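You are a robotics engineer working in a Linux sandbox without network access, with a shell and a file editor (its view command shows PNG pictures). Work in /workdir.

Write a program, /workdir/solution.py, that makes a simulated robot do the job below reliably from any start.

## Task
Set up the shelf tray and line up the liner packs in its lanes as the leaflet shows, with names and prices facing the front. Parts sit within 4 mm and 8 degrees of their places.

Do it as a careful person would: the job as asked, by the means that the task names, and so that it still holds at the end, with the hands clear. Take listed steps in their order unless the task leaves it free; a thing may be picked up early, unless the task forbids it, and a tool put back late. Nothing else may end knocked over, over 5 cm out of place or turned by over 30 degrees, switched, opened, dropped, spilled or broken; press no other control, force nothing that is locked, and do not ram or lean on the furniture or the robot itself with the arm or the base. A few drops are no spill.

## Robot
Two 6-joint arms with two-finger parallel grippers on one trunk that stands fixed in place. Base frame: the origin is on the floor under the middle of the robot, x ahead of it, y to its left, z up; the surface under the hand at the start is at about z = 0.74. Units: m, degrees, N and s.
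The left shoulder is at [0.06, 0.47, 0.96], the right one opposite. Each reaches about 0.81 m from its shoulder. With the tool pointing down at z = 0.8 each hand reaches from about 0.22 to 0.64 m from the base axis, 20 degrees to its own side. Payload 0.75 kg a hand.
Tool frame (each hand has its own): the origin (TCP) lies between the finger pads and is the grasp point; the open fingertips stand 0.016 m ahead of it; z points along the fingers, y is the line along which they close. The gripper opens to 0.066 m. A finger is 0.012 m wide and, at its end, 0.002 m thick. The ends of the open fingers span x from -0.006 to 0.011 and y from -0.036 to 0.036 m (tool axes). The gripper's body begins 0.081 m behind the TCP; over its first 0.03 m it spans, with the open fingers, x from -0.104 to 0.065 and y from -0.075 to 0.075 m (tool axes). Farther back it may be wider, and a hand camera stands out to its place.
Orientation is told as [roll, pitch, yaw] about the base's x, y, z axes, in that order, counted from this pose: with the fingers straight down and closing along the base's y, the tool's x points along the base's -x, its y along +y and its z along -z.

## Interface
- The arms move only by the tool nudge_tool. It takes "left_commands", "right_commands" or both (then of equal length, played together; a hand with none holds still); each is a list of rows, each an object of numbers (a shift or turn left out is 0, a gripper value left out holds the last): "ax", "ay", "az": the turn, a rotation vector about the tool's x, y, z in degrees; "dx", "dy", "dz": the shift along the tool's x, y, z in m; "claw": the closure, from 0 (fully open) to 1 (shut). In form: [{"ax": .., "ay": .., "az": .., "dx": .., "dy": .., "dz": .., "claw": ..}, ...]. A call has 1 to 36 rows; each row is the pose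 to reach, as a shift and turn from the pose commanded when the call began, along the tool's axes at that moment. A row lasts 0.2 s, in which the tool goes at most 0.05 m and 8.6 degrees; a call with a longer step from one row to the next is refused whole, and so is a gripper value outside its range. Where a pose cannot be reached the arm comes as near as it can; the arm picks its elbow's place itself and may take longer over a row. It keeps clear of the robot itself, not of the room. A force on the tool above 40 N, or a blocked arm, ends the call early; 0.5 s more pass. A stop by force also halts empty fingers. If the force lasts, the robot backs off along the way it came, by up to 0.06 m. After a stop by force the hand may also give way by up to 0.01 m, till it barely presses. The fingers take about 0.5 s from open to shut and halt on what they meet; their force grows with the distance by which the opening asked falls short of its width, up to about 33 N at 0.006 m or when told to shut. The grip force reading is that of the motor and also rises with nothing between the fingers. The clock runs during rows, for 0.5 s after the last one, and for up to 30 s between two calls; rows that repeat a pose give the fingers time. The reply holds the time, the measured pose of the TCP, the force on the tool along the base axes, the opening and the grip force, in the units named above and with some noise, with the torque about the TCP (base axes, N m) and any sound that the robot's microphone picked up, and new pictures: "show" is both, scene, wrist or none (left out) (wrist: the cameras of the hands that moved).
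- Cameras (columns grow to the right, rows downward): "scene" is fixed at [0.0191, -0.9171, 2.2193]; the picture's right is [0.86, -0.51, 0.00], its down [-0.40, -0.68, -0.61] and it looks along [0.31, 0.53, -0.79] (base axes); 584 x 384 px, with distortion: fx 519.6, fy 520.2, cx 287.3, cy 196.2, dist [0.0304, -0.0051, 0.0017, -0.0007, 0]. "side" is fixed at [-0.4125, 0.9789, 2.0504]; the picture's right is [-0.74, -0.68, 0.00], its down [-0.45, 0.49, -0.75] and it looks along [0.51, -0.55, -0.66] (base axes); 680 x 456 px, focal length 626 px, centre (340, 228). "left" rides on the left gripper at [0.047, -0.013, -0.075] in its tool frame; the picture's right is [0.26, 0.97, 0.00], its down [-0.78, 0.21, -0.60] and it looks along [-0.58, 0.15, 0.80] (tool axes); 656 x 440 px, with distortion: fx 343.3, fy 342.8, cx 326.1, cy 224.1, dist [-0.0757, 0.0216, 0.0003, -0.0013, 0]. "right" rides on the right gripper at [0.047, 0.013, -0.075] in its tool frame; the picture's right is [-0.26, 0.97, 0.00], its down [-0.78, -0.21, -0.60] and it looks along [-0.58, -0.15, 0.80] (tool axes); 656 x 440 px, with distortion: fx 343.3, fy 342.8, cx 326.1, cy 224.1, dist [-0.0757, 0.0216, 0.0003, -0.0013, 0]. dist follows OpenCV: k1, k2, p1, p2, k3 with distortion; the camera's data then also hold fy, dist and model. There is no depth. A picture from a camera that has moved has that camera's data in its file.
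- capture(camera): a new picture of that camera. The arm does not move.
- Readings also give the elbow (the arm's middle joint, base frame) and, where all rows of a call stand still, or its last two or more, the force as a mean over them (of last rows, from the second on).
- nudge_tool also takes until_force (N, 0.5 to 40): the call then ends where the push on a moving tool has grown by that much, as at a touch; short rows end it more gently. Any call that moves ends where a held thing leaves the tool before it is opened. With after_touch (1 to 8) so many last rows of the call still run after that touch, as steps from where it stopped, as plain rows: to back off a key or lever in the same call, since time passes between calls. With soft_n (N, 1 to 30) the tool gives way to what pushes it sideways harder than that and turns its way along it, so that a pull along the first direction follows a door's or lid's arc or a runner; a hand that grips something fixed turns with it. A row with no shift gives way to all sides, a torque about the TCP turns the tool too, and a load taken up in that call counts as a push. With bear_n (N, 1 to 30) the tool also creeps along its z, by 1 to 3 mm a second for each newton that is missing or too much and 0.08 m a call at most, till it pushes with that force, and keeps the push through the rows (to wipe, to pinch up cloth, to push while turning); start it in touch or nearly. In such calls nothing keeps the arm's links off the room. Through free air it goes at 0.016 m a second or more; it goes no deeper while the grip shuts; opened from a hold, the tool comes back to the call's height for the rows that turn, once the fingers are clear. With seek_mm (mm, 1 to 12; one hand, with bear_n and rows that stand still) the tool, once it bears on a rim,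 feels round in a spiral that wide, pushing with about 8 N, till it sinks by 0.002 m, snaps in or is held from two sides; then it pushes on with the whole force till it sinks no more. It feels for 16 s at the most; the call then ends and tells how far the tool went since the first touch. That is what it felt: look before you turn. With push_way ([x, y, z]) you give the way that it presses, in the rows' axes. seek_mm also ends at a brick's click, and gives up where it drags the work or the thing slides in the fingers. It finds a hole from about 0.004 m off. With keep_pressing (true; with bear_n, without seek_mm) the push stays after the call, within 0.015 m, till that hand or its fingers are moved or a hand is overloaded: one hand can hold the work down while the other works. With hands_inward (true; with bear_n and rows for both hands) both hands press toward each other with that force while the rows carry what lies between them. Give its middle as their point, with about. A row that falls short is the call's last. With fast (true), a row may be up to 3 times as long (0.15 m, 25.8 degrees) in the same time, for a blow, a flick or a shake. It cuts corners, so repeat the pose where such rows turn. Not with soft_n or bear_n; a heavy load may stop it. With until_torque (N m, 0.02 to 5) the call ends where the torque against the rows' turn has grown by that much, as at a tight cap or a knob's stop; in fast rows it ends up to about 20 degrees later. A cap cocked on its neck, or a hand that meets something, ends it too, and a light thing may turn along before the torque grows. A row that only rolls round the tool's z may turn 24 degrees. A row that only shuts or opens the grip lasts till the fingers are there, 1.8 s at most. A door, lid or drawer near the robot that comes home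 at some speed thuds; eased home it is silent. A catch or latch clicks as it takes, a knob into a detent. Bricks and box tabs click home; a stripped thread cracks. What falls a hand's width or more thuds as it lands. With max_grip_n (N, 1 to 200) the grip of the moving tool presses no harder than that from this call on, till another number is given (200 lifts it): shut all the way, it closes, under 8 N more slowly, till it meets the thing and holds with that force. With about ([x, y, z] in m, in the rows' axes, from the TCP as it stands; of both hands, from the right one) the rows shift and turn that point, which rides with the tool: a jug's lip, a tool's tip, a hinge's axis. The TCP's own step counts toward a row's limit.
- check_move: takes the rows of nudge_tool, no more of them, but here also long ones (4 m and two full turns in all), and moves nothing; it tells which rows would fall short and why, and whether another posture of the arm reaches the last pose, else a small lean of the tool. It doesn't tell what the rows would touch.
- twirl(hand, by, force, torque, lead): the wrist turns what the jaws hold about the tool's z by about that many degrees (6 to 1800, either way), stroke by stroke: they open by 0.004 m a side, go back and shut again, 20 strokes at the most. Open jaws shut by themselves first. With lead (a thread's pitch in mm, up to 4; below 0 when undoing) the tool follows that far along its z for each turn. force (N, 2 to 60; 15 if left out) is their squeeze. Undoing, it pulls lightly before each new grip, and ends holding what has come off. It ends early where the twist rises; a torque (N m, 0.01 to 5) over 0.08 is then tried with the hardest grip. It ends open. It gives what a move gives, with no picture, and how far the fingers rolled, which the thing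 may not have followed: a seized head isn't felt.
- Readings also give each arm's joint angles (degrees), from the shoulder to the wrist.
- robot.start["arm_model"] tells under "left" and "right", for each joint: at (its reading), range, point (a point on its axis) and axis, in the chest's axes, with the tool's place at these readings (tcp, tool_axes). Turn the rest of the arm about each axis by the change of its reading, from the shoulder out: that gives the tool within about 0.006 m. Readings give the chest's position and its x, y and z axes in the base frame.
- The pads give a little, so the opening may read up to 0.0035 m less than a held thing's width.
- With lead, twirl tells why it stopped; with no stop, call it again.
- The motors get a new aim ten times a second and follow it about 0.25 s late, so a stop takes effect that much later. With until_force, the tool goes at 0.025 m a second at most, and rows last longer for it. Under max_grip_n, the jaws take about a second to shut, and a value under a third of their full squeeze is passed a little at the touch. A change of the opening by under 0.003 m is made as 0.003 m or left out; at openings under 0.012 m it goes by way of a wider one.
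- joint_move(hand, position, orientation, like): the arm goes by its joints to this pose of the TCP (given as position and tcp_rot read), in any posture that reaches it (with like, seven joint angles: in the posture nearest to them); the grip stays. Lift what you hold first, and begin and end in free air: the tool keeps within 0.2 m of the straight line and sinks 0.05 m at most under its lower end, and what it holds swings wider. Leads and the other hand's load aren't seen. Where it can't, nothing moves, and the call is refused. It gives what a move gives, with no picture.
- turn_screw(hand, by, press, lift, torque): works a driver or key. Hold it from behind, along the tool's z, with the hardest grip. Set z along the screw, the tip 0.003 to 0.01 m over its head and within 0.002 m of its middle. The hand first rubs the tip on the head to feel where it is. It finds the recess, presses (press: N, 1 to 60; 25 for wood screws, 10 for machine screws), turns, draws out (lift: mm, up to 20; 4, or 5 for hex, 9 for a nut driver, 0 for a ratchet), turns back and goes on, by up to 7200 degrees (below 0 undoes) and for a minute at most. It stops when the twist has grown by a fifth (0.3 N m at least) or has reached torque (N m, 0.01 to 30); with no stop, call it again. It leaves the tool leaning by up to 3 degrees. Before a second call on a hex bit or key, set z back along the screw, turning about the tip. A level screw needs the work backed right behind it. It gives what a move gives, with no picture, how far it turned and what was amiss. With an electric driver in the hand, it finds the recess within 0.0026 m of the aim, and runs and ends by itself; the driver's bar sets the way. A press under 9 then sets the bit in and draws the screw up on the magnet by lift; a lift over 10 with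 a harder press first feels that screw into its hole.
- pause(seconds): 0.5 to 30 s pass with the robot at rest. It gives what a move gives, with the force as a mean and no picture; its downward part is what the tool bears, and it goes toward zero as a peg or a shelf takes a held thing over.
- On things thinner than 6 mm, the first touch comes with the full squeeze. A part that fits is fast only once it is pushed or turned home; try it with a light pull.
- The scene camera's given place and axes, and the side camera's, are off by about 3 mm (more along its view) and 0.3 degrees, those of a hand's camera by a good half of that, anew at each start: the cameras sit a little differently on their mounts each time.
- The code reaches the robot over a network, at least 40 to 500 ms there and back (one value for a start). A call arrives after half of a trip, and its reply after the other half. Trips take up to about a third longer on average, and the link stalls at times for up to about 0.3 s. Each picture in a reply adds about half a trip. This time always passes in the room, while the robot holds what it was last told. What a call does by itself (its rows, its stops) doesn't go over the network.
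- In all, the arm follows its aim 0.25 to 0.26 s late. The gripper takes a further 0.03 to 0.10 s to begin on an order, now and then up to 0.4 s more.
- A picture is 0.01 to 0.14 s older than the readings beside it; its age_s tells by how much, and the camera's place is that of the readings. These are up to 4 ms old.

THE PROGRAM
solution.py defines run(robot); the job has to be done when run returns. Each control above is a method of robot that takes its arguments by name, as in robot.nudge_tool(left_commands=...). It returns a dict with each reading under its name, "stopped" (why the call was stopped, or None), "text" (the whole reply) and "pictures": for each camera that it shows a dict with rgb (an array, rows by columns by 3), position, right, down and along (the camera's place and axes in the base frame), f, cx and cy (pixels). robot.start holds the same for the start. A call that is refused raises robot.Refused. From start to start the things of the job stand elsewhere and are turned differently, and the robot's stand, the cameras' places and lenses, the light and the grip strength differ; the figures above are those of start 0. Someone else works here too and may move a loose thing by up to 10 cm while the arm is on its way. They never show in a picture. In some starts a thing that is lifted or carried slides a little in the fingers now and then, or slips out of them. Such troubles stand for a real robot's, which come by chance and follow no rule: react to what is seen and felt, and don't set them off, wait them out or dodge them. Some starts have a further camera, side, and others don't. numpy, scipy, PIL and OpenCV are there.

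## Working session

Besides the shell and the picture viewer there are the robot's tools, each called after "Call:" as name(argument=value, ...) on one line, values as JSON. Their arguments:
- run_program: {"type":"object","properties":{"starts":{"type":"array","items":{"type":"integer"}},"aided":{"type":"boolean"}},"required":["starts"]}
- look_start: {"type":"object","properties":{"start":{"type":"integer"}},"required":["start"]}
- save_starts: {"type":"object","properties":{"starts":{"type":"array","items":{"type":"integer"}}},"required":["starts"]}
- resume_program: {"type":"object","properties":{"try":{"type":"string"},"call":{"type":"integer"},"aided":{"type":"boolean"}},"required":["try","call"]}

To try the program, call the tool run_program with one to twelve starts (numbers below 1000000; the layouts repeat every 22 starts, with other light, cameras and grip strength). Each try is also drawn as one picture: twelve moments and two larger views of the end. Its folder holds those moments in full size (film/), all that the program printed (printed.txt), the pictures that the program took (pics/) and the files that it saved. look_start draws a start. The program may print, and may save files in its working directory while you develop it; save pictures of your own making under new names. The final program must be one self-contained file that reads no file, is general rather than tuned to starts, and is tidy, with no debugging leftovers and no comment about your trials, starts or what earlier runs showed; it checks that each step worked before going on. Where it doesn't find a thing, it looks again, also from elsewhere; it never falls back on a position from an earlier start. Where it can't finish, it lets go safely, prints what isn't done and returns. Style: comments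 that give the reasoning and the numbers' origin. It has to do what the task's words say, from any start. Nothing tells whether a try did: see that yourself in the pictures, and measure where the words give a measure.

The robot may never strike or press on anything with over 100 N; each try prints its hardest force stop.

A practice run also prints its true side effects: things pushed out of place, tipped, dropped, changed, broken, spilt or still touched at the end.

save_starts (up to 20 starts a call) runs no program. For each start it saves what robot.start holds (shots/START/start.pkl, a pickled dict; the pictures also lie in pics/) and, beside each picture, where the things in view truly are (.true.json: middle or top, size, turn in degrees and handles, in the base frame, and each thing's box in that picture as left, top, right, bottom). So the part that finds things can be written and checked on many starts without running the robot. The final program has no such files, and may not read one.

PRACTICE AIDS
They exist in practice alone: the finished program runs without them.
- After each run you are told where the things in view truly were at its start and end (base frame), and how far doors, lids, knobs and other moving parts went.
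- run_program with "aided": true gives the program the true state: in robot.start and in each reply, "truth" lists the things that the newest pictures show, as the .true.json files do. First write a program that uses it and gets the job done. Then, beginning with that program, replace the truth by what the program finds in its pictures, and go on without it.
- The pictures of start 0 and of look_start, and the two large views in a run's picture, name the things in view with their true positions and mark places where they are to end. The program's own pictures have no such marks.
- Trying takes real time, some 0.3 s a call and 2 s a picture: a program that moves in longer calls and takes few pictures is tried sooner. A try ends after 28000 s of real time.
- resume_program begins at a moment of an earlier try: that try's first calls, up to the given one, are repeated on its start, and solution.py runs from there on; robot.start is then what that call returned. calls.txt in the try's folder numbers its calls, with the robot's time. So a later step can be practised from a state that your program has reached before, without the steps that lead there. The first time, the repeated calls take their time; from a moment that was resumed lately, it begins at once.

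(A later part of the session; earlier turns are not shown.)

View /workdir/v/a.png

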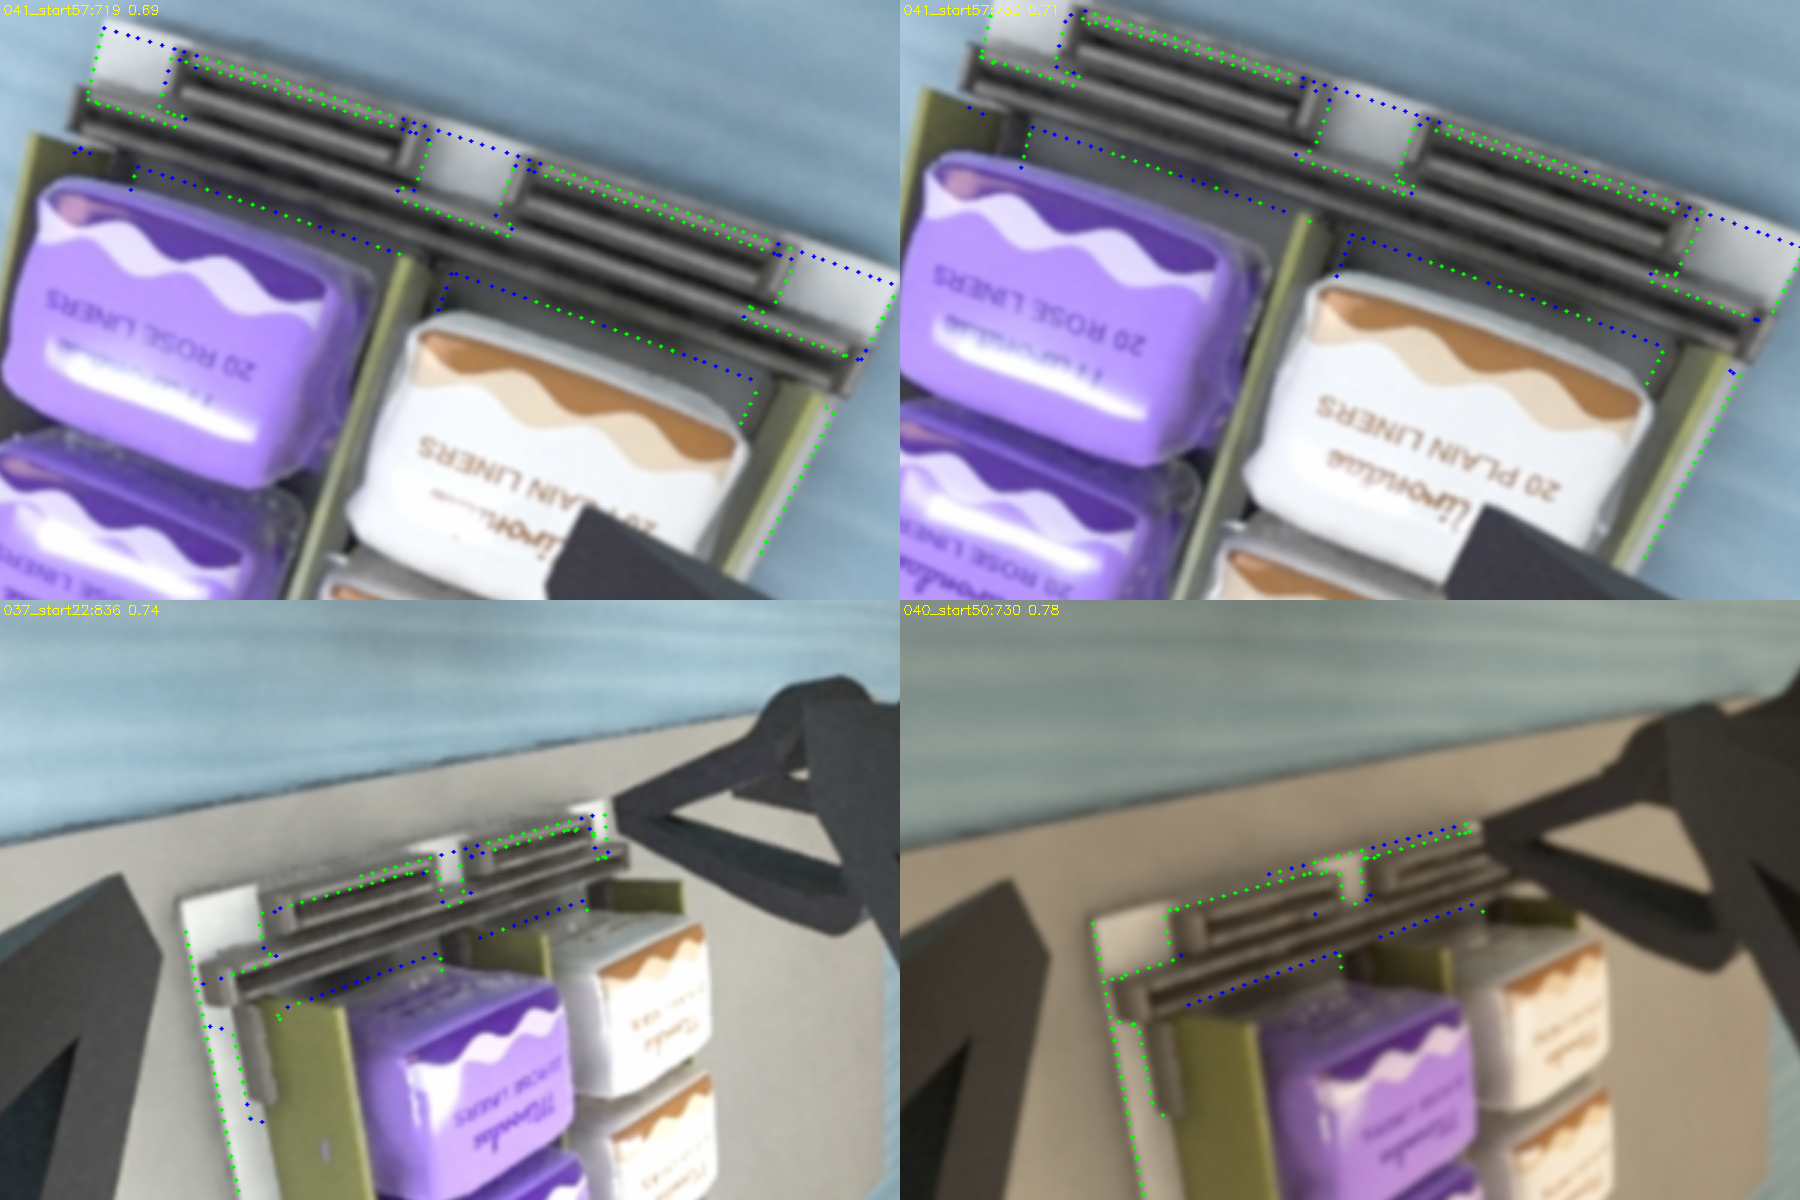

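```bash
cd /workdir && ls && wc -l src/*.py && cat mk.sh && ls runs | tail -30
```

```text
crop.py
dev
lst.py
lst2.py
mk.sh
mont.py
old
pics
runs
shots
solution.py
src
start0
v
    69 src/a_geo.py
   125 src/b_shape.py
   171 src/c_models.py
   283 src/d_fit.py
   172 src/e_find.py
   280 src/f_arm.py
   892 src/g_job.py
  1992 total
#!/bin/bash
# mk.sh 'python text defining run'
cd /workdir; cat src/[a-z]_*.py dev/harness.py > solution.py; echo "$1" >> solution.py; python3 -c "import ast;ast.parse(open('solution.py').read())"
037_start44
037_start55
037_start77
038_start44
039_start44
040_start45
040_start46
040_start47
040_start48
040_start49
040_start50
040_start51
040_start52
040_start53
040_start54
040_start56
040_start58
041_start57
041_start59
041_start60
041_start61
041_start62
041_start63
041_start64
041_start65
041_start66
041_start67
041_start68
041_start69
042_start57
```

```bash
cd /workdir && cat src/g_job.py | head -520
```

```text
# ---------------------------------------------------------------- grips and places

PULL = 122 * MM         # brings the back slot within reach and leaves the tray's middle 45 mm inside the mat's edge
# The space over the mat and round it in which loose parts may stand, seen or not.
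CROWD = Shape([(box((-270, 175), (-530, 530), (0, 66)), "film")], 1.0)
IN_STAND = spread((3, 2, 0.2), (2, 0.1, 1))
# A plate in the tray stands on its floor, in the slot or 6 mm beside it, or else has an end up on a rail.
ON_FLOOR, ON_RAIL = spread((2, 3, 0.5), (4, 0.2, 0.7)), spread((2, 2, 5), (4, 4, 0.7))
# How far the fingers reach down a part: 20 mm as a rule, so that it stays in them if it slides a little. They are
# wedges, 2 mm thick plus 0.44 of the depth, and have 8 mm between packs, 14 behind the fence and 12 behind a ticket.
DEPTHS = {"back plate": 24 * MM, "fence": 14 * MM, "plain ticket": 14 * MM, "rose ticket": 14 * MM}
SHALLOW = 9 * MM
# How far below its place a part is aimed; the soft arm presses with about 1 N for each mm.
PRESS = {"back plate": 7 * MM, "divider": 7 * MM, "plain pack": 1.5 * MM, "rose pack": 1.5 * MM}
# How far the fingers open to let go: 4 mm at the crowded front, and 3 more for a pack, which springs back by that.
RELEASE = {"back plate": 11 * MM, "divider": 11 * MM, "plain pack": 6 * MM, "rose pack": 6 * MM}
STOP, ASIDE = 5, 8          # the costs of setting a part down on its way and of moving a neighbour, as for awkward grips
SPREAD = 34 * MM        # the fingers' opening for pushing a pack: on its flat front, and clear of the dividers
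SNUG = 1.2 * MM         # not worth a push
CREEP = 0.7 * MM        # how far the packs stay behind when the tray is pushed back under them
FIRM, GENTLE = 200, 15      # N: the full squeeze for plates; less for the soft packs


def grip(point, tilt, lean=0, flip=0):
    """The tool with its fingertips at a point, closing along y; tilt turns it about y, lean about x."""
    return pose(turn(Y, tilt) @ turn(X, lean) @ turn(Z, flip) @ DOWN, point) @ shift(*-TIP)


def grips(part, shallow=False):
    """Ways to take a part by its faces, with their costs.

    The hand tilts along the part, and holds a plate off centre, where the reach needs it. For a pack that is out
    of reach otherwise, the hand also leans across it. A fallen pack is taken near its middle, from any side and
    across either of the two sizes that the hand spans, so that tilting the hand rolls it over.
    """
    if part.rest():
        found = [shift(z=part.height / 2) @ pose(R) @ grip((0, 0, 0), tilt, 0, flip) @ shift(z=-8 * MM)
                 for R, tilt, flip in itertools.product(RESTS[:2], range(0, 360, 5), (0, 180))]
        return np.array(found), np.zeros(len(found))
    depth = SHALLOW if shallow else DEPTHS.get(part.kind, 20 * MM)
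    offsets = (-0.4, -0.3, -0.15, 0, 0.15, 0.3, 0.4) if part.length > 0.1 else (0,)
    leans = (0, -15, 15, -25, 25) if part.is_pack and not shallow else (0,)
    found = []
    for offset, tilt, lean, flip in itertools.product(offsets, range(-60, 61, 6), leans, (0, 180)):
        height = part.height - depth - part.thickness / 2 * np.sin(abs(lean) * DEG)
        found.append((grip((offset * part.length, 0, height), tilt, lean, flip), 8 * offset ** 2 + abs(lean) / 4))
    return [np.array(column) for column in zip(*found)]


def pushers(pack):
    """Ways to set both fingertips against a pack's front, halfway up; tilted, so that the wedges stay off it."""
    return np.array([flat(0, -pack.thickness / 2 - 4.5 * MM, pack.height / 2, 90) @ grip((0, 0, 0), -tilt, 0, flip)
                     for flip, least in ((0, 24), (180, 12)) for tilt in range(least, 41, 4)])


def draggers(pack):
    """Ways to set both fingertips on a pack's domed top, side by side."""
    return np.array([flat(0, 0, pack.height + 3 * MM, 90 + yaw) @ grip((0, 0, 0), -tilt, 0, flip)
                     for yaw, tilt, flip in itertools.product(range(-40, 41, 20), range(0, 49, 8), (0, 180))])


class Place(Frame):
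    """Where a part belongs in the tray, and the part that is meant for it."""

    def __init__(self, tray, kind, x, y, yaw=-90):
        super().__init__(flat(x * MM, y * MM, FLOOR * MM, yaw), tray)
        self.kind, self.part = kind, None
        # A pack is set down ahead of its place, where the fingers have room, but 4 mm short of the fence's rail.
        self.entry = shift(y=-min(12, x - PACK_X[-1] + 6) * MM * kind.endswith("pack"))
        # The fence goes in leaning forward, as its slot allows, which keeps the rear finger off the packs.
        if kind == "fence":
            self.entry = pose(turn(X, 6), 3 * MM * Z)

    def poses(self, entry=np.eye(4)):
        """Unprinted plates go in either way round."""
        printed = self.kind.endswith(("pack", "ticket"))
        return [self.world() @ entry @ flat(0, 0, 0, yaw) for yaw in ((0,) if printed else (0, 180))]

    def offset(self, part):
        """Shift and turn from the place to a part, at the height of its middle."""
        up = shift(z=part.height / 2)
        return min((difference(T @ up, part.world() @ up) for T in self.poses()), key=lambda x: abs(x[5]))

    def filled(self, shift_mm=3.4, turn_deg=7):
        """Inside the 4 mm and 8 degrees asked for by what a picture may err; a plate has to be down at both ends."""
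        if self.part is None:
            return False
        x = self.offset(self.part)
        return (np.linalg.norm(x[:2]) < shift_mm * MM and np.linalg.norm(x[3:]) < turn_deg * DEG
                and x[2] + abs(x[4]) * self.part.length / 2 < 5 * MM)

    def nearly_filled(self):
        """Whether a pack stands so near that it is lined up rather than lifted anew."""
        return self.kind.endswith("pack") and self.filled(25, 15)


def leaflet_steps(tray):
    """The places in the leaflet's order. Lanes fill from the back; the plain one is on the robot's left."""
    places = [Place(tray, "back plate", BACK_X, 0)]
    places += [Place(tray, "divider", (BACK_X + FENCE_X) / 2, y, 0) for y in (LANE, 0, -LANE)]
    lanes = (("plain", LANE / 2), ("rose", -LANE / 2))
    places += [Place(tray, name + " pack", x, y) for name, y in lanes for x in PACK_X]
    places += [Place(tray, "fence", FENCE_X, 0)]
    return places + [Place(tray, name + " ticket", TICKET_X, y) for name, y in lanes]


# Camera orientations to choose from: every direction from 42 degrees up, and every roll about it.
AIM = unit(np.array([0, -0.17, 1]))     # the clearest part of the picture, just above the fingertips
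SIGHTS = np.array([turn(Z, azimuth) @ turn(Y, 90 + elevation) @ turn(Z, roll) @ turn(X, -9.6)
                   for azimuth in range(0, 360, 20) for elevation in (84, 70, 56, 42) for roll in range(0, 360, 30)])


# ---------------------------------------------------------------- the job

class Job:
    def __init__(self, robot):
        self.robot = robot
        self.arms = [Arm(robot, "left"), Arm(robot, "right")]
        self.arms[0].other, self.arms[1].other = self.arms[::-1]
        self.tray = Frame(np.eye(4), None, tray_shape())
        self.mat = Frame(np.eye(4), self.tray, mat_shape())
        self.crowd = Frame(np.eye(4), self.mat, CROWD)
        self.parts, self.places = [], leaflet_steps(self.tray)
        self.home = None            # where the tray stood
        self.lost_at = None         # where a part was last known before it went missing
        self.searched = False       # whether it has been looked for since

    def things(self, but=None):
        """Everything that stands on the table."""
        held = [arm.held for arm in self.arms]
        return [self.tray, self.mat] + [p for p in self.parts if p is not but and p not in held]

    def scene(self, arm):
        """Everything that an arm's camera may have in view."""
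        return [self.tray, self.mat] + self.parts + arm.other.limbs()[:7]

    # ------------------------------------------------------------ going about

    def path(self, arm, goal):
        """A clear way in joint space: straight if possible, else bowed up and back by shoulder and elbow."""
        things, other = self.things() + [self.crowd], arm.other.limbs()

        def room(q):
            limbs = arm.limbs(q)
            return min(clearance(limbs, things, 12 * MM), clearance(limbs, other, 42 * MM) - 30 * MM)

        needed = min(room(arm.q), room(goal)) - 2 * MM
        for bow in ((0, 0), (-3, 0), (-6, 0), (-10, 0), (-15, 10), (-30, 25), (-45, 35), (-65, 45)):
            u = np.linspace(0, 1, int(max(np.abs(goal - arm.q).max() / 5, -bow[0] / 2)) + 3)[1:, None]
            u = (1 - np.cos(np.pi * u)) / 4 + u / 2         # eases in and out
            path = arm.q + (goal - arm.q) * u + np.sin(np.pi * u) * np.r_[0, bow, 0, 0, 0]
            path[:-1] = np.clip(path[:-1], LOW - 4, HIGH + 4)
            if all(room(q) >= needed for q in path[:-1]):
                return path
        return None

    def travel(self, arm, goal):
        """Takes an arm over the parts to these joint angles. Ends early if what it holds slips out."""
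        arm.rise()
        for _ in range(4):
            if not arm.command_known:
                arm.jump(arm.q - play(arm.side, arm.q)[0])
            path = self.path(arm, goal)
            if path is None and not self.parked(arm.other):
                self.park(arm.other)
                path = self.path(arm, goal)
            if path is None:
                break
            if arm.follow(path) or self.dropped(arm):
                return
        raise Stuck(f"the {arm.name} arm finds no way")

    def rest(self, arm):
        return solve(arm.side, pose(DOWN, (0.3, 0.5 * arm.side, 1.03)))

    def parked(self, arm):
        return np.abs(arm.q - self.rest(arm)).max() < 6

    def park(self, arm):
        if not self.parked(arm):
            self.travel(arm, self.rest(arm))

    def dropped(self, arm):
        """Notes it if the held part has left the fingers."""
        lost = arm.held is not None and (not arm.grips(arm.held.span(inv(arm.held.T))) or "left the tool" in (arm.stop or ""))
        if lost:
            self.forget(arm.held)
        return lost

    def forget(self, part):
        self.lost_at, self.searched = np.r_[part.world()[:2, 3], MAT_TOP + 35 * MM], False
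        self.parts.remove(part)
        for place in self.places:
            if place.part is part:
                place.part = None
        for arm in self.arms:
            if arm.held is part:
                arm.held = None

    # ------------------------------------------------------------ looking

    def viewpoint(self, arm, points, distance, dislike, avoid=(), keep_off=()):
        """Joint angles from which the camera sees most of the points; dislike rates the directions of sight."""
        rotations, farther = np.tile(SIGHTS, (3, 1, 1)), np.repeat((0, 0.3, 0.7), len(SIGHTS))
        sights = rotations @ AIM
        eyes = points.mean(0) - sights * distance * (1 + farther[:, None])
        tools = np.tile(np.eye(4), (len(eyes), 1, 1))
        tools[:, :3, :3], tools[:, :3, 3] = rotations, eyes
        tools = tools @ inv(arm.mount)
        cost = arm.strain(tools) + dislike(sights) + 1.4 * farther + np.abs(solve(arm.side, tools) - arm.q).max(1) / 300
        for eye in avoid:
            cost += 2 * np.exp(-((eyes - eye) ** 2).sum(1) / 0.07 ** 2)
        rotations, eyes, tools, cost = (a[cost < np.inf] for a in (rotations, eyes, tools, cost))
        other = arm.other.limbs()[:7] + list(keep_off)
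        seen = arm.lens.shows(arm.lens.pixels((points - eyes[:, None]) @ rotations))
        for k, point in enumerate(points):
            seen[:, k] &= cast(self.parts + other, point, eyes - point)[0] > 1
        for k in np.argsort(cost + 4 * (1 - seen.mean(1))):
            q = arm.joints(tools[k])
            limbs = arm.limbs(q)
            if (clearance(limbs, other + arm.other.limbs()[7:], 0.06) >= 0.06
                    and clearance(limbs, self.things() + [self.crowd], 0.03) >= 0.03):
                return q
        raise Stuck(f"the {arm.name} camera finds no viewpoint")

    def look(self, arm, *aim, **limits):
        if arm.claw:
            arm.open(OPEN)
        self.travel(arm, self.viewpoint(arm, *aim, **limits))
        return arm.view()

    def tray_points(self):
        """Places on the tray's rim and rails, whose outlines tell where it is."""
        return apply(self.tray.T, np.r_[box((-140, -70, 0, 70, 140), (-102, 102), (FLOOR,)),
                                        box((-140, -100, 120), (-50, 0, 50), (RAIL_TOP,))])

    def locate_tray(self):
        """A first estimate from whichever camera shows the tray. From here on it defines where things are."""
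        for arm in self.arms:
            arm.jump(self.rest(arm))
        for camera in ("scene", "side"):
            if camera in self.robot.start["pictures"]:
                if find_tray(View(self.robot.capture(camera=camera)["pictures"][camera]), self.tray, self.things()):
                    return
        for y, arm in itertools.product((0.1, -0.05), self.arms):
            arm.jump(solve(arm.side, pose(DOWN, (0.32, y * arm.side, 1.05))))
            found = find_tray(arm.view(), self.tray, self.things())
            arm.jump(self.rest(arm))
            if found:
                return
        raise Stuck("the tray isn't to be seen")

    def calibrate(self, arm):
        """The readings are off by up to 12 mm and 6 degrees; pictures of the tray from varied postures mend that."""
        self.park(arm.other)
        used, eyes = 0, []
        for batch in range(3):
            shots = []
            for k in range(6 if batch else 8):
                # Round the arm's side of the tray, steeply and flatly in turn.
                way = turn(Z, -arm.side * (0, 75, 30, 110)[k % 4]) @ turn(Y, (45, 80, 62)[k % 3]) @ X
                self.travel(arm, self.viewpoint(arm, self.tray_points(), 0.25, lambda s: 8 * (1 - s @ way), avoid=eyes))
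                shots.append((arm.picture(), arm.q))
                eyes.append(apply(arm.tool.T, arm.mount[:3, 3]))
            if used or arm.fit_mount([picture for picture, _ in shots]):
                used += sum(arm.learn(*shot, self.tray, self.scene(arm)) for shot in shots)
            if used >= 6:
                return
        raise Stuck(f"the {arm.name} camera doesn't make out the tray")

    def see_tray(self, view, arm):
        """Measures the tray. The farther off it is sought, the better the fit has to be, as its rails repeat."""
        return any(Fit(view, [self.tray], self.scene(arm), self.tray, spread((mm, mm, 0.4), (0.1, 0.1, degrees)), least).good
                   for mm, degrees, least in ((1, 0.3, 0.62), (5, 1.5, 0.68), (40, 5, 0.76)))

    def base_under(self, T):
        return self.tray if np.abs(apply(inv(self.tray.T), T[:3, 3])[:2] / (0.146, 0.102)).max() < 1 else self.mat

    def measure(self, view, arm, part):
        """Moves a part to where a picture shows it. Returns whether it is there."""
        scene, in_tray = self.scene(arm), self.base_under(part.world()) is self.tray
        if part.is_pack and part is arm.held:       # its print tells where its top is, but hardly how it is tilted
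            return not part.rest() and fit_print(view, part, scene, spread((2, 0.05, 2), 0.02)) > 0
        if part is arm.other.held:
            return self.measure_held(view, scene, part)
        part.level(support(scene, part.middle())[0])
        if part.is_pack and part.rest():
            return match_pack(view, part, scene, 10 * MM, 0.3, anew=False)
        if part.is_pack:
            return fit_print(view, part, scene, ON_MAT) > 0
        return any(Fit(view, [part], scene, part, prior).good for prior in ((ON_FLOOR, ON_RAIL) if in_tray else (IN_STAND,)))

    def measure_held(self, view, scene, plate):
        """A held plate can slide along the fingers and swing about the line between them."""
        for k in range(4):
            start = plate.T
            x, y, z = apply(inv(pose(start[:3, :3], TIP - 4 * MM * Z)), start[:3, 3])
            lever = np.eye(6)
            lever[:3, 3:] = [[0, z, -y], [-z, 0, x], [y, -x, 0]]
            for slide, swing in ((2, 2), (6, 10)):
                plate.T = start
                fit = Fit(view, [plate], scene, plate, lever @ spread((slide, 1.2, slide), (1.2, swing, 0.5)) @ lever.T)
                # In an oblique view a long slide looks much like a shift across the fingers, which can't be.
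                if fit.good and abs(fit.moved[1]) < 2.5 * MM:
                    break
            if not fit.good or np.linalg.norm(fit.moved[:3]) < 2 * MM:      # else the prior may have held it back
                break
        return k > 0 or fit.good

    def views_of(self, arm, part, keep_off=()):
        """Pictures of a part from up to three viewpoints that suit it; with the tray, if it is in or over that."""
        heights = (1,) if part.is_pack else (0.3, 1)
        marks = box((-0.5, -0.4, -0.2, 0, 0.2, 0.4, 0.5), (-0.4, 0.4), heights) * (part.length, part.thickness, part.height) / MM
        points, distance, eyes = apply(part.world(), marks), 0.18 + part.length / 3, []
        in_tray = self.base_under(part.world()) is self.tray
        if in_tray:
            points, distance = np.r_[points, self.tray_points()], max(distance + 0.03, 0.26)

        def dislike(sights):
            # Packs from above. Plates obliquely, so that both face and line show: tickets from their printed side,
            # and dividers in the tray from the arm's own, so that the two cameras see opposite faces.
            if part.is_pack:
                return (25 if part.rest() else 4) * (1 + sights[:, 2])
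            across = sights @ part.world()[:3, 1]
            if part.kind == "divider" and in_tray:
                across = -arm.side * sights[:, 1]
            elif not part.kind.endswith("ticket"):
                across = np.abs(across)
            return 16 * (across - 0.45) ** 2 + 4 * (sights[:, 2] + 0.75) ** 2

        for _ in range(3):
            view = self.look(arm, points, distance, dislike, avoid=eyes, keep_off=keep_off)
            eyes.append(view.eye())
            yield view

    def check(self, arm, part, views=(), place=None):
        """Measures a part in these views or in new ones. A part that is in none of them is forgotten.

        A part in the tray is measured against the tray in the same picture, so that the arm's errors drop out.
        As one picture can err, it counts as off a given place only if all views say so.
        """
        expected, found = part.T, None
        for view in itertools.chain(views, self.views_of(arm, part)):
            sure = part.parent is not self.tray or self.see_tray(view, arm)
            if (sure or found is None) and self.measure(view, arm, part):
                found = part.T
                if sure and (place is None or place.filled()):
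                    break
            part.T = expected
        if found is None:
            self.forget(part)
            return False
        part.T = found
        return True

    def missing(self):
        return [kind for kind in KINDS if sum(p.kind == kind for p in self.parts) < sum(p.kind == kind for p in self.places)]

    def survey(self):
        """Looks over the mat and the table round it until all parts are known; first where one went missing."""
        beside = [(x, y * side) for x, y in ((10, 250), (60, 320), (-70, 300), (60, 200)) for side in (1, -1)]
        around = [(x, y) for x in (-200, -50, 100) for y in (-440, -300, -150, 0, 150, 300, 440)]
        spots = [apply(self.mat.world(), np.array([x, y, 35]) * MM) for x, y in beside + around]
        if self.lost_at is not None:
            spots = [self.lost_at] * 2 + sorted(spots, key=lambda s: np.linalg.norm(s - self.lost_at))
        # Things on the table match a pack's face by up to 0.4 and a pack's bare end by as little, so the first
        # round for packs takes only what is sure.
        for packs, least in ((True, 0.45), (True, 0.33), (False, None)):
            eyes = []
            for k in range(len(spots)):
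                wanted = [kind for kind in self.missing() if kind.endswith("pack") == packs]
                if not wanted:
                    break
                alike = [p.middle() for p in self.parts if p.is_pack == packs]
                if k == len(beside) and alike and self.lost_at is None:     # the rest will be near their like
                    spots[k:] = sorted(spots[k:], key=lambda s: np.linalg.norm(s - np.mean(alike, 0)))
                spot = spots[k]
                arm = self.arms[bool(spot[1] < 0)]
                # Packs show best from above; plates obliquely, from the outside and from the robot's side in turn.
                way = -Z if packs else turn(Z, -arm.side * (55, 80, 15)[k // 2 % 3]) @ turn(Y, 56) @ X
                view = self.look(arm, spot + box((-110, 0, 110), (-70, 0, 70), (0,)), 0.25 if packs else 0.3,
                                 lambda sights: 25 * (1 - sights @ way), avoid=eyes)
                eyes.append(view.eye())
                found = self.new_packs(arm, view, spot, wanted, least) if packs else find_plates(view, self.scene(arm), wanted)
                for part in found:
                    part.put(part.T, self.tray if self.base_under(part.T) is self.tray else None)
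                    self.parts.append(part)
        self.searched = True

    def new_packs(self, arm, view, spot, wanted, least):
        """The packs in a view that aren't known yet. One that went missing may have fallen over."""
        found = [pack for pack in find_packs(view, self.things()[:2])
                 if all(np.linalg.norm((p.middle() - pack.middle())[:2]) > 0.04 for p in self.parts if p.is_pack)]
        if self.lost_at is None:
            return found
        hints = (Part(kind, shift(*spot)) for kind in wanted)
        hints = found or [pack for pack in hints if match_pack(view, pack, self.things(), 0.12, 0.27)][:1]
        packs = []
        for pack in hints:      # only a look from right above tells which face is up
            view = self.look(arm, pack.middle() + box((-45, 45), (-45, 45), (25,)), 0.17, lambda s: 25 * (1 + s[:, 2]))
            scene = self.things() + packs
            if match_pack(view, pack, scene, 0.02, least) or pack in found and fit_print(view, pack, scene, ON_MAT, 0.9):
                packs.append(pack)
        return packs

    # ------------------------------------------------------------ planning

    def blockers(self, hand, part, T, room=-2 * MM):
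        """What is in the way of a hand round a part at T. The fingertips need this room, or may brush a neighbour."""
        found = [thing for thing in self.things(but=part) if clearance(hand[:2], [thing], 2 * MM) <= room
                 or clearance(hand[2:4], [thing], 4 * MM) < 4 * MM or clearance(hand[4:], [thing], 6 * MM) < 6 * MM]
        return found + [part] * int(clearance(hand[4:], [Frame(T, None, part.shape)], 6 * MM) < 6 * MM)

    def hand_at(self, arm, part, T, G):
        """The hand round a part at T, with the least opening that will do; one that leans opens wide."""
        return arm.hand(T @ G, OPEN if abs((T @ G)[2, 1]) > 0.2 else part.span(G) + 3 * MM)

    def effort(self, arm, tools):
        """The cost of working at these tool poses, with the lift from there. An upright hand is best."""
        tilt = np.arccos(np.clip(-tools[..., 2, 2], -1, 1)) / DEG
        grazing = np.maximum(-tools[..., 2, 0], 0)      # with its side of the hand down, the camera sees little
        cost = arm.strain(tools) + arm.strain(shift(z=LIFT) @ tools) + (tilt / 50) ** 2 + 1.5 * grazing
        return np.where(tilt < 66, cost, np.inf)

    def easiest(self, G, start, goal):
        """The arms and grips that reach a thing at both poses, the easiest first."""
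        cost = np.array([self.effort(arm, start @ G) + self.effort(arm, goal @ G) for arm in self.arms])
        return [(self.arms[i], G[k]) for i, k in zip(*np.unravel_index(np.argsort(cost, None), cost.shape)) if cost[i, k] < np.inf]

    def free(self, part, poses, room, keep_off=()):
        """Those of the poses in which a pack would have that much room to other packs, or a plate to plates."""
        others = [p for p in self.parts if p is not part and p.is_pack == part.is_pack] + list(keep_off)
        return [T for T in poses if clearance([Frame(T, None, part.shape)], others) > room]

    def spots(self, pack, rests=(0,), keep_off=()):
        """Free places for a pack on the left of the mat, where no stands are."""
        grid = itertools.product(range(-120, 61, 45), range(165, 391, 45), range(0, 360, 90), rests)
        poses = [pack.resting(self.mat.world() @ flat(x * MM, y * MM, 0, yaw), rest) for x, y, yaw, rest in grid]
        return self.free(pack, poses, 14 * MM, keep_off)

    def route(self, part, place, movable):
        """Plans a part's way to its place, with the stops where it may be set down to be taken anew."""
        if part.rest():     # a fallen pack is first stood up on the mat, if need be by way of an end
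            return self.plan(part, self.spots(part), self.spots(part, {4, 5, part.rest()}), movable)
        if part.is_pack:
            lanes = [self.tray.T @ flat(-70 * MM, y * MM, FLOOR * MM, -90) for y in (LANE / 2, -LANE / 2)]
            stops = self.free(part, lanes, 5 * MM) + self.spots(part)
        else:
            slots = [T for p in self.places if p is not place and KINDS[p.kind][0] == KINDS[part.kind][0] for T in p.poses()]
            stops = self.free(part, slots, 1 * MM)
        return self.plan(part, place.poses(place.entry), stops, movable)

    def plan(self, part, goals, stops, movable):
        """The first leg of the cheapest way to a goal, over at most two stops: (cost, arm, grip, destination).

        Movable packs may be in the hand's way at the start, at the cost of setting them aside.
        """
        G, cost = grips(part)
        poses = [part.world()] + goals + stops
        effort = np.array([[self.effort(arm, T @ G) + cost / 2 for arm in self.arms] for T in poses])
        checked = set()
        while True:
            # The cost of going on from each pose with no further leg, with one and with two.
            onward = [np.r_[np.inf, np.zeros(len(goals)), np.full(len(stops), np.inf)]]
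            for _ in range(2):
                by_grip = (effort + onward[-1][:, None, None]).min(0)
                onward.append(np.minimum(onward[-1], np.r_[np.inf, (effort[1:] + by_grip).min((1, 2)) + STOP]))
            legs, a = [], 0
            while not 0 < a <= len(goals):
                total = effort[a] + effort + onward.pop()[:, None, None]
                b, i, k = np.unravel_index(total.argmin(), total.shape)
                if total[b, i, k] == np.inf:
                    return np.inf, None, None, None
                legs.append((total[b, i, k], a, b, i, k))
                a = b
            # Room for the hand takes long to check, so that is only done along the best way, till one holds.
            new = {(p, k) for _, a, b, _, k in legs for p in (a, b)} - checked
            if not new:
                total, _, b, i, k = legs[0]
                return total, self.arms[i], G[k], poses[b]
            checked |= new
            for p, k in new:
                hand = self.hand_at(self.arms[0], part, poses[p], G[k])
                found = self.blockers(hand, part, poses[p])
                effort[p, :, k] += sum(ASIDE if p == 0 and thing in movable else np.inf for thing in found)
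                packs = [thing for thing in self.parts if thing.is_pack and thing is not part and thing not in found]
                effort[p, :, k] += 0.5 * (2.5 - clearance(hand[:2], packs, 2.5 * MM) / MM)      # a brush shifts a pack

    def next_leg(self, place):
        """The next move toward filling a place: (part, arm, grip, destination). A pack in the way goes first."""
        loose = [p for p in self.parts if p not in [other.part for other in self.places]]
        choice = [place.part] if place.part else [p for p in loose if p.kind == place.kind]
        if not choice:
            self.searched = False
            raise Stuck(f"no {place.kind} is to be seen")
        movable = [p for p in loose if p.is_pack]
        while True:
            part, (cost, arm, G, goal) = min(((p, self.route(p, place, movable)) for p in choice), key=lambda o: o[1][0])
            if cost == np.inf:
                for doubted in loose:       # it, or a pack that seems in the way, may have been seen wrongly
                    if doubted.is_pack or doubted in choice:
                        self.forget(doubted)
                raise Stuck(f"the {place.kind} is out of reach")
            hand = self.hand_at(arm, part, part.world(), G)
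            found = self.blockers(hand, part, part.world())
            if not found:
                place.part = part
                return part, arm, G, goal
            for pack in found:
                cost, arm, G, goal = self.plan(pack, self.spots(pack, {pack.rest()}, hand), [], [])
                if cost < np.inf:
                    return pack, arm, G, goal
            movable = [p for p in movable if p not in found]

    # ------------------------------------------------------------ moving the tray

    def drag_tray(self, goal, handles, squeeze):
        """Slides the tray to a pose with the hand at one of these tool poses (tray frame), watched by the other."""
```

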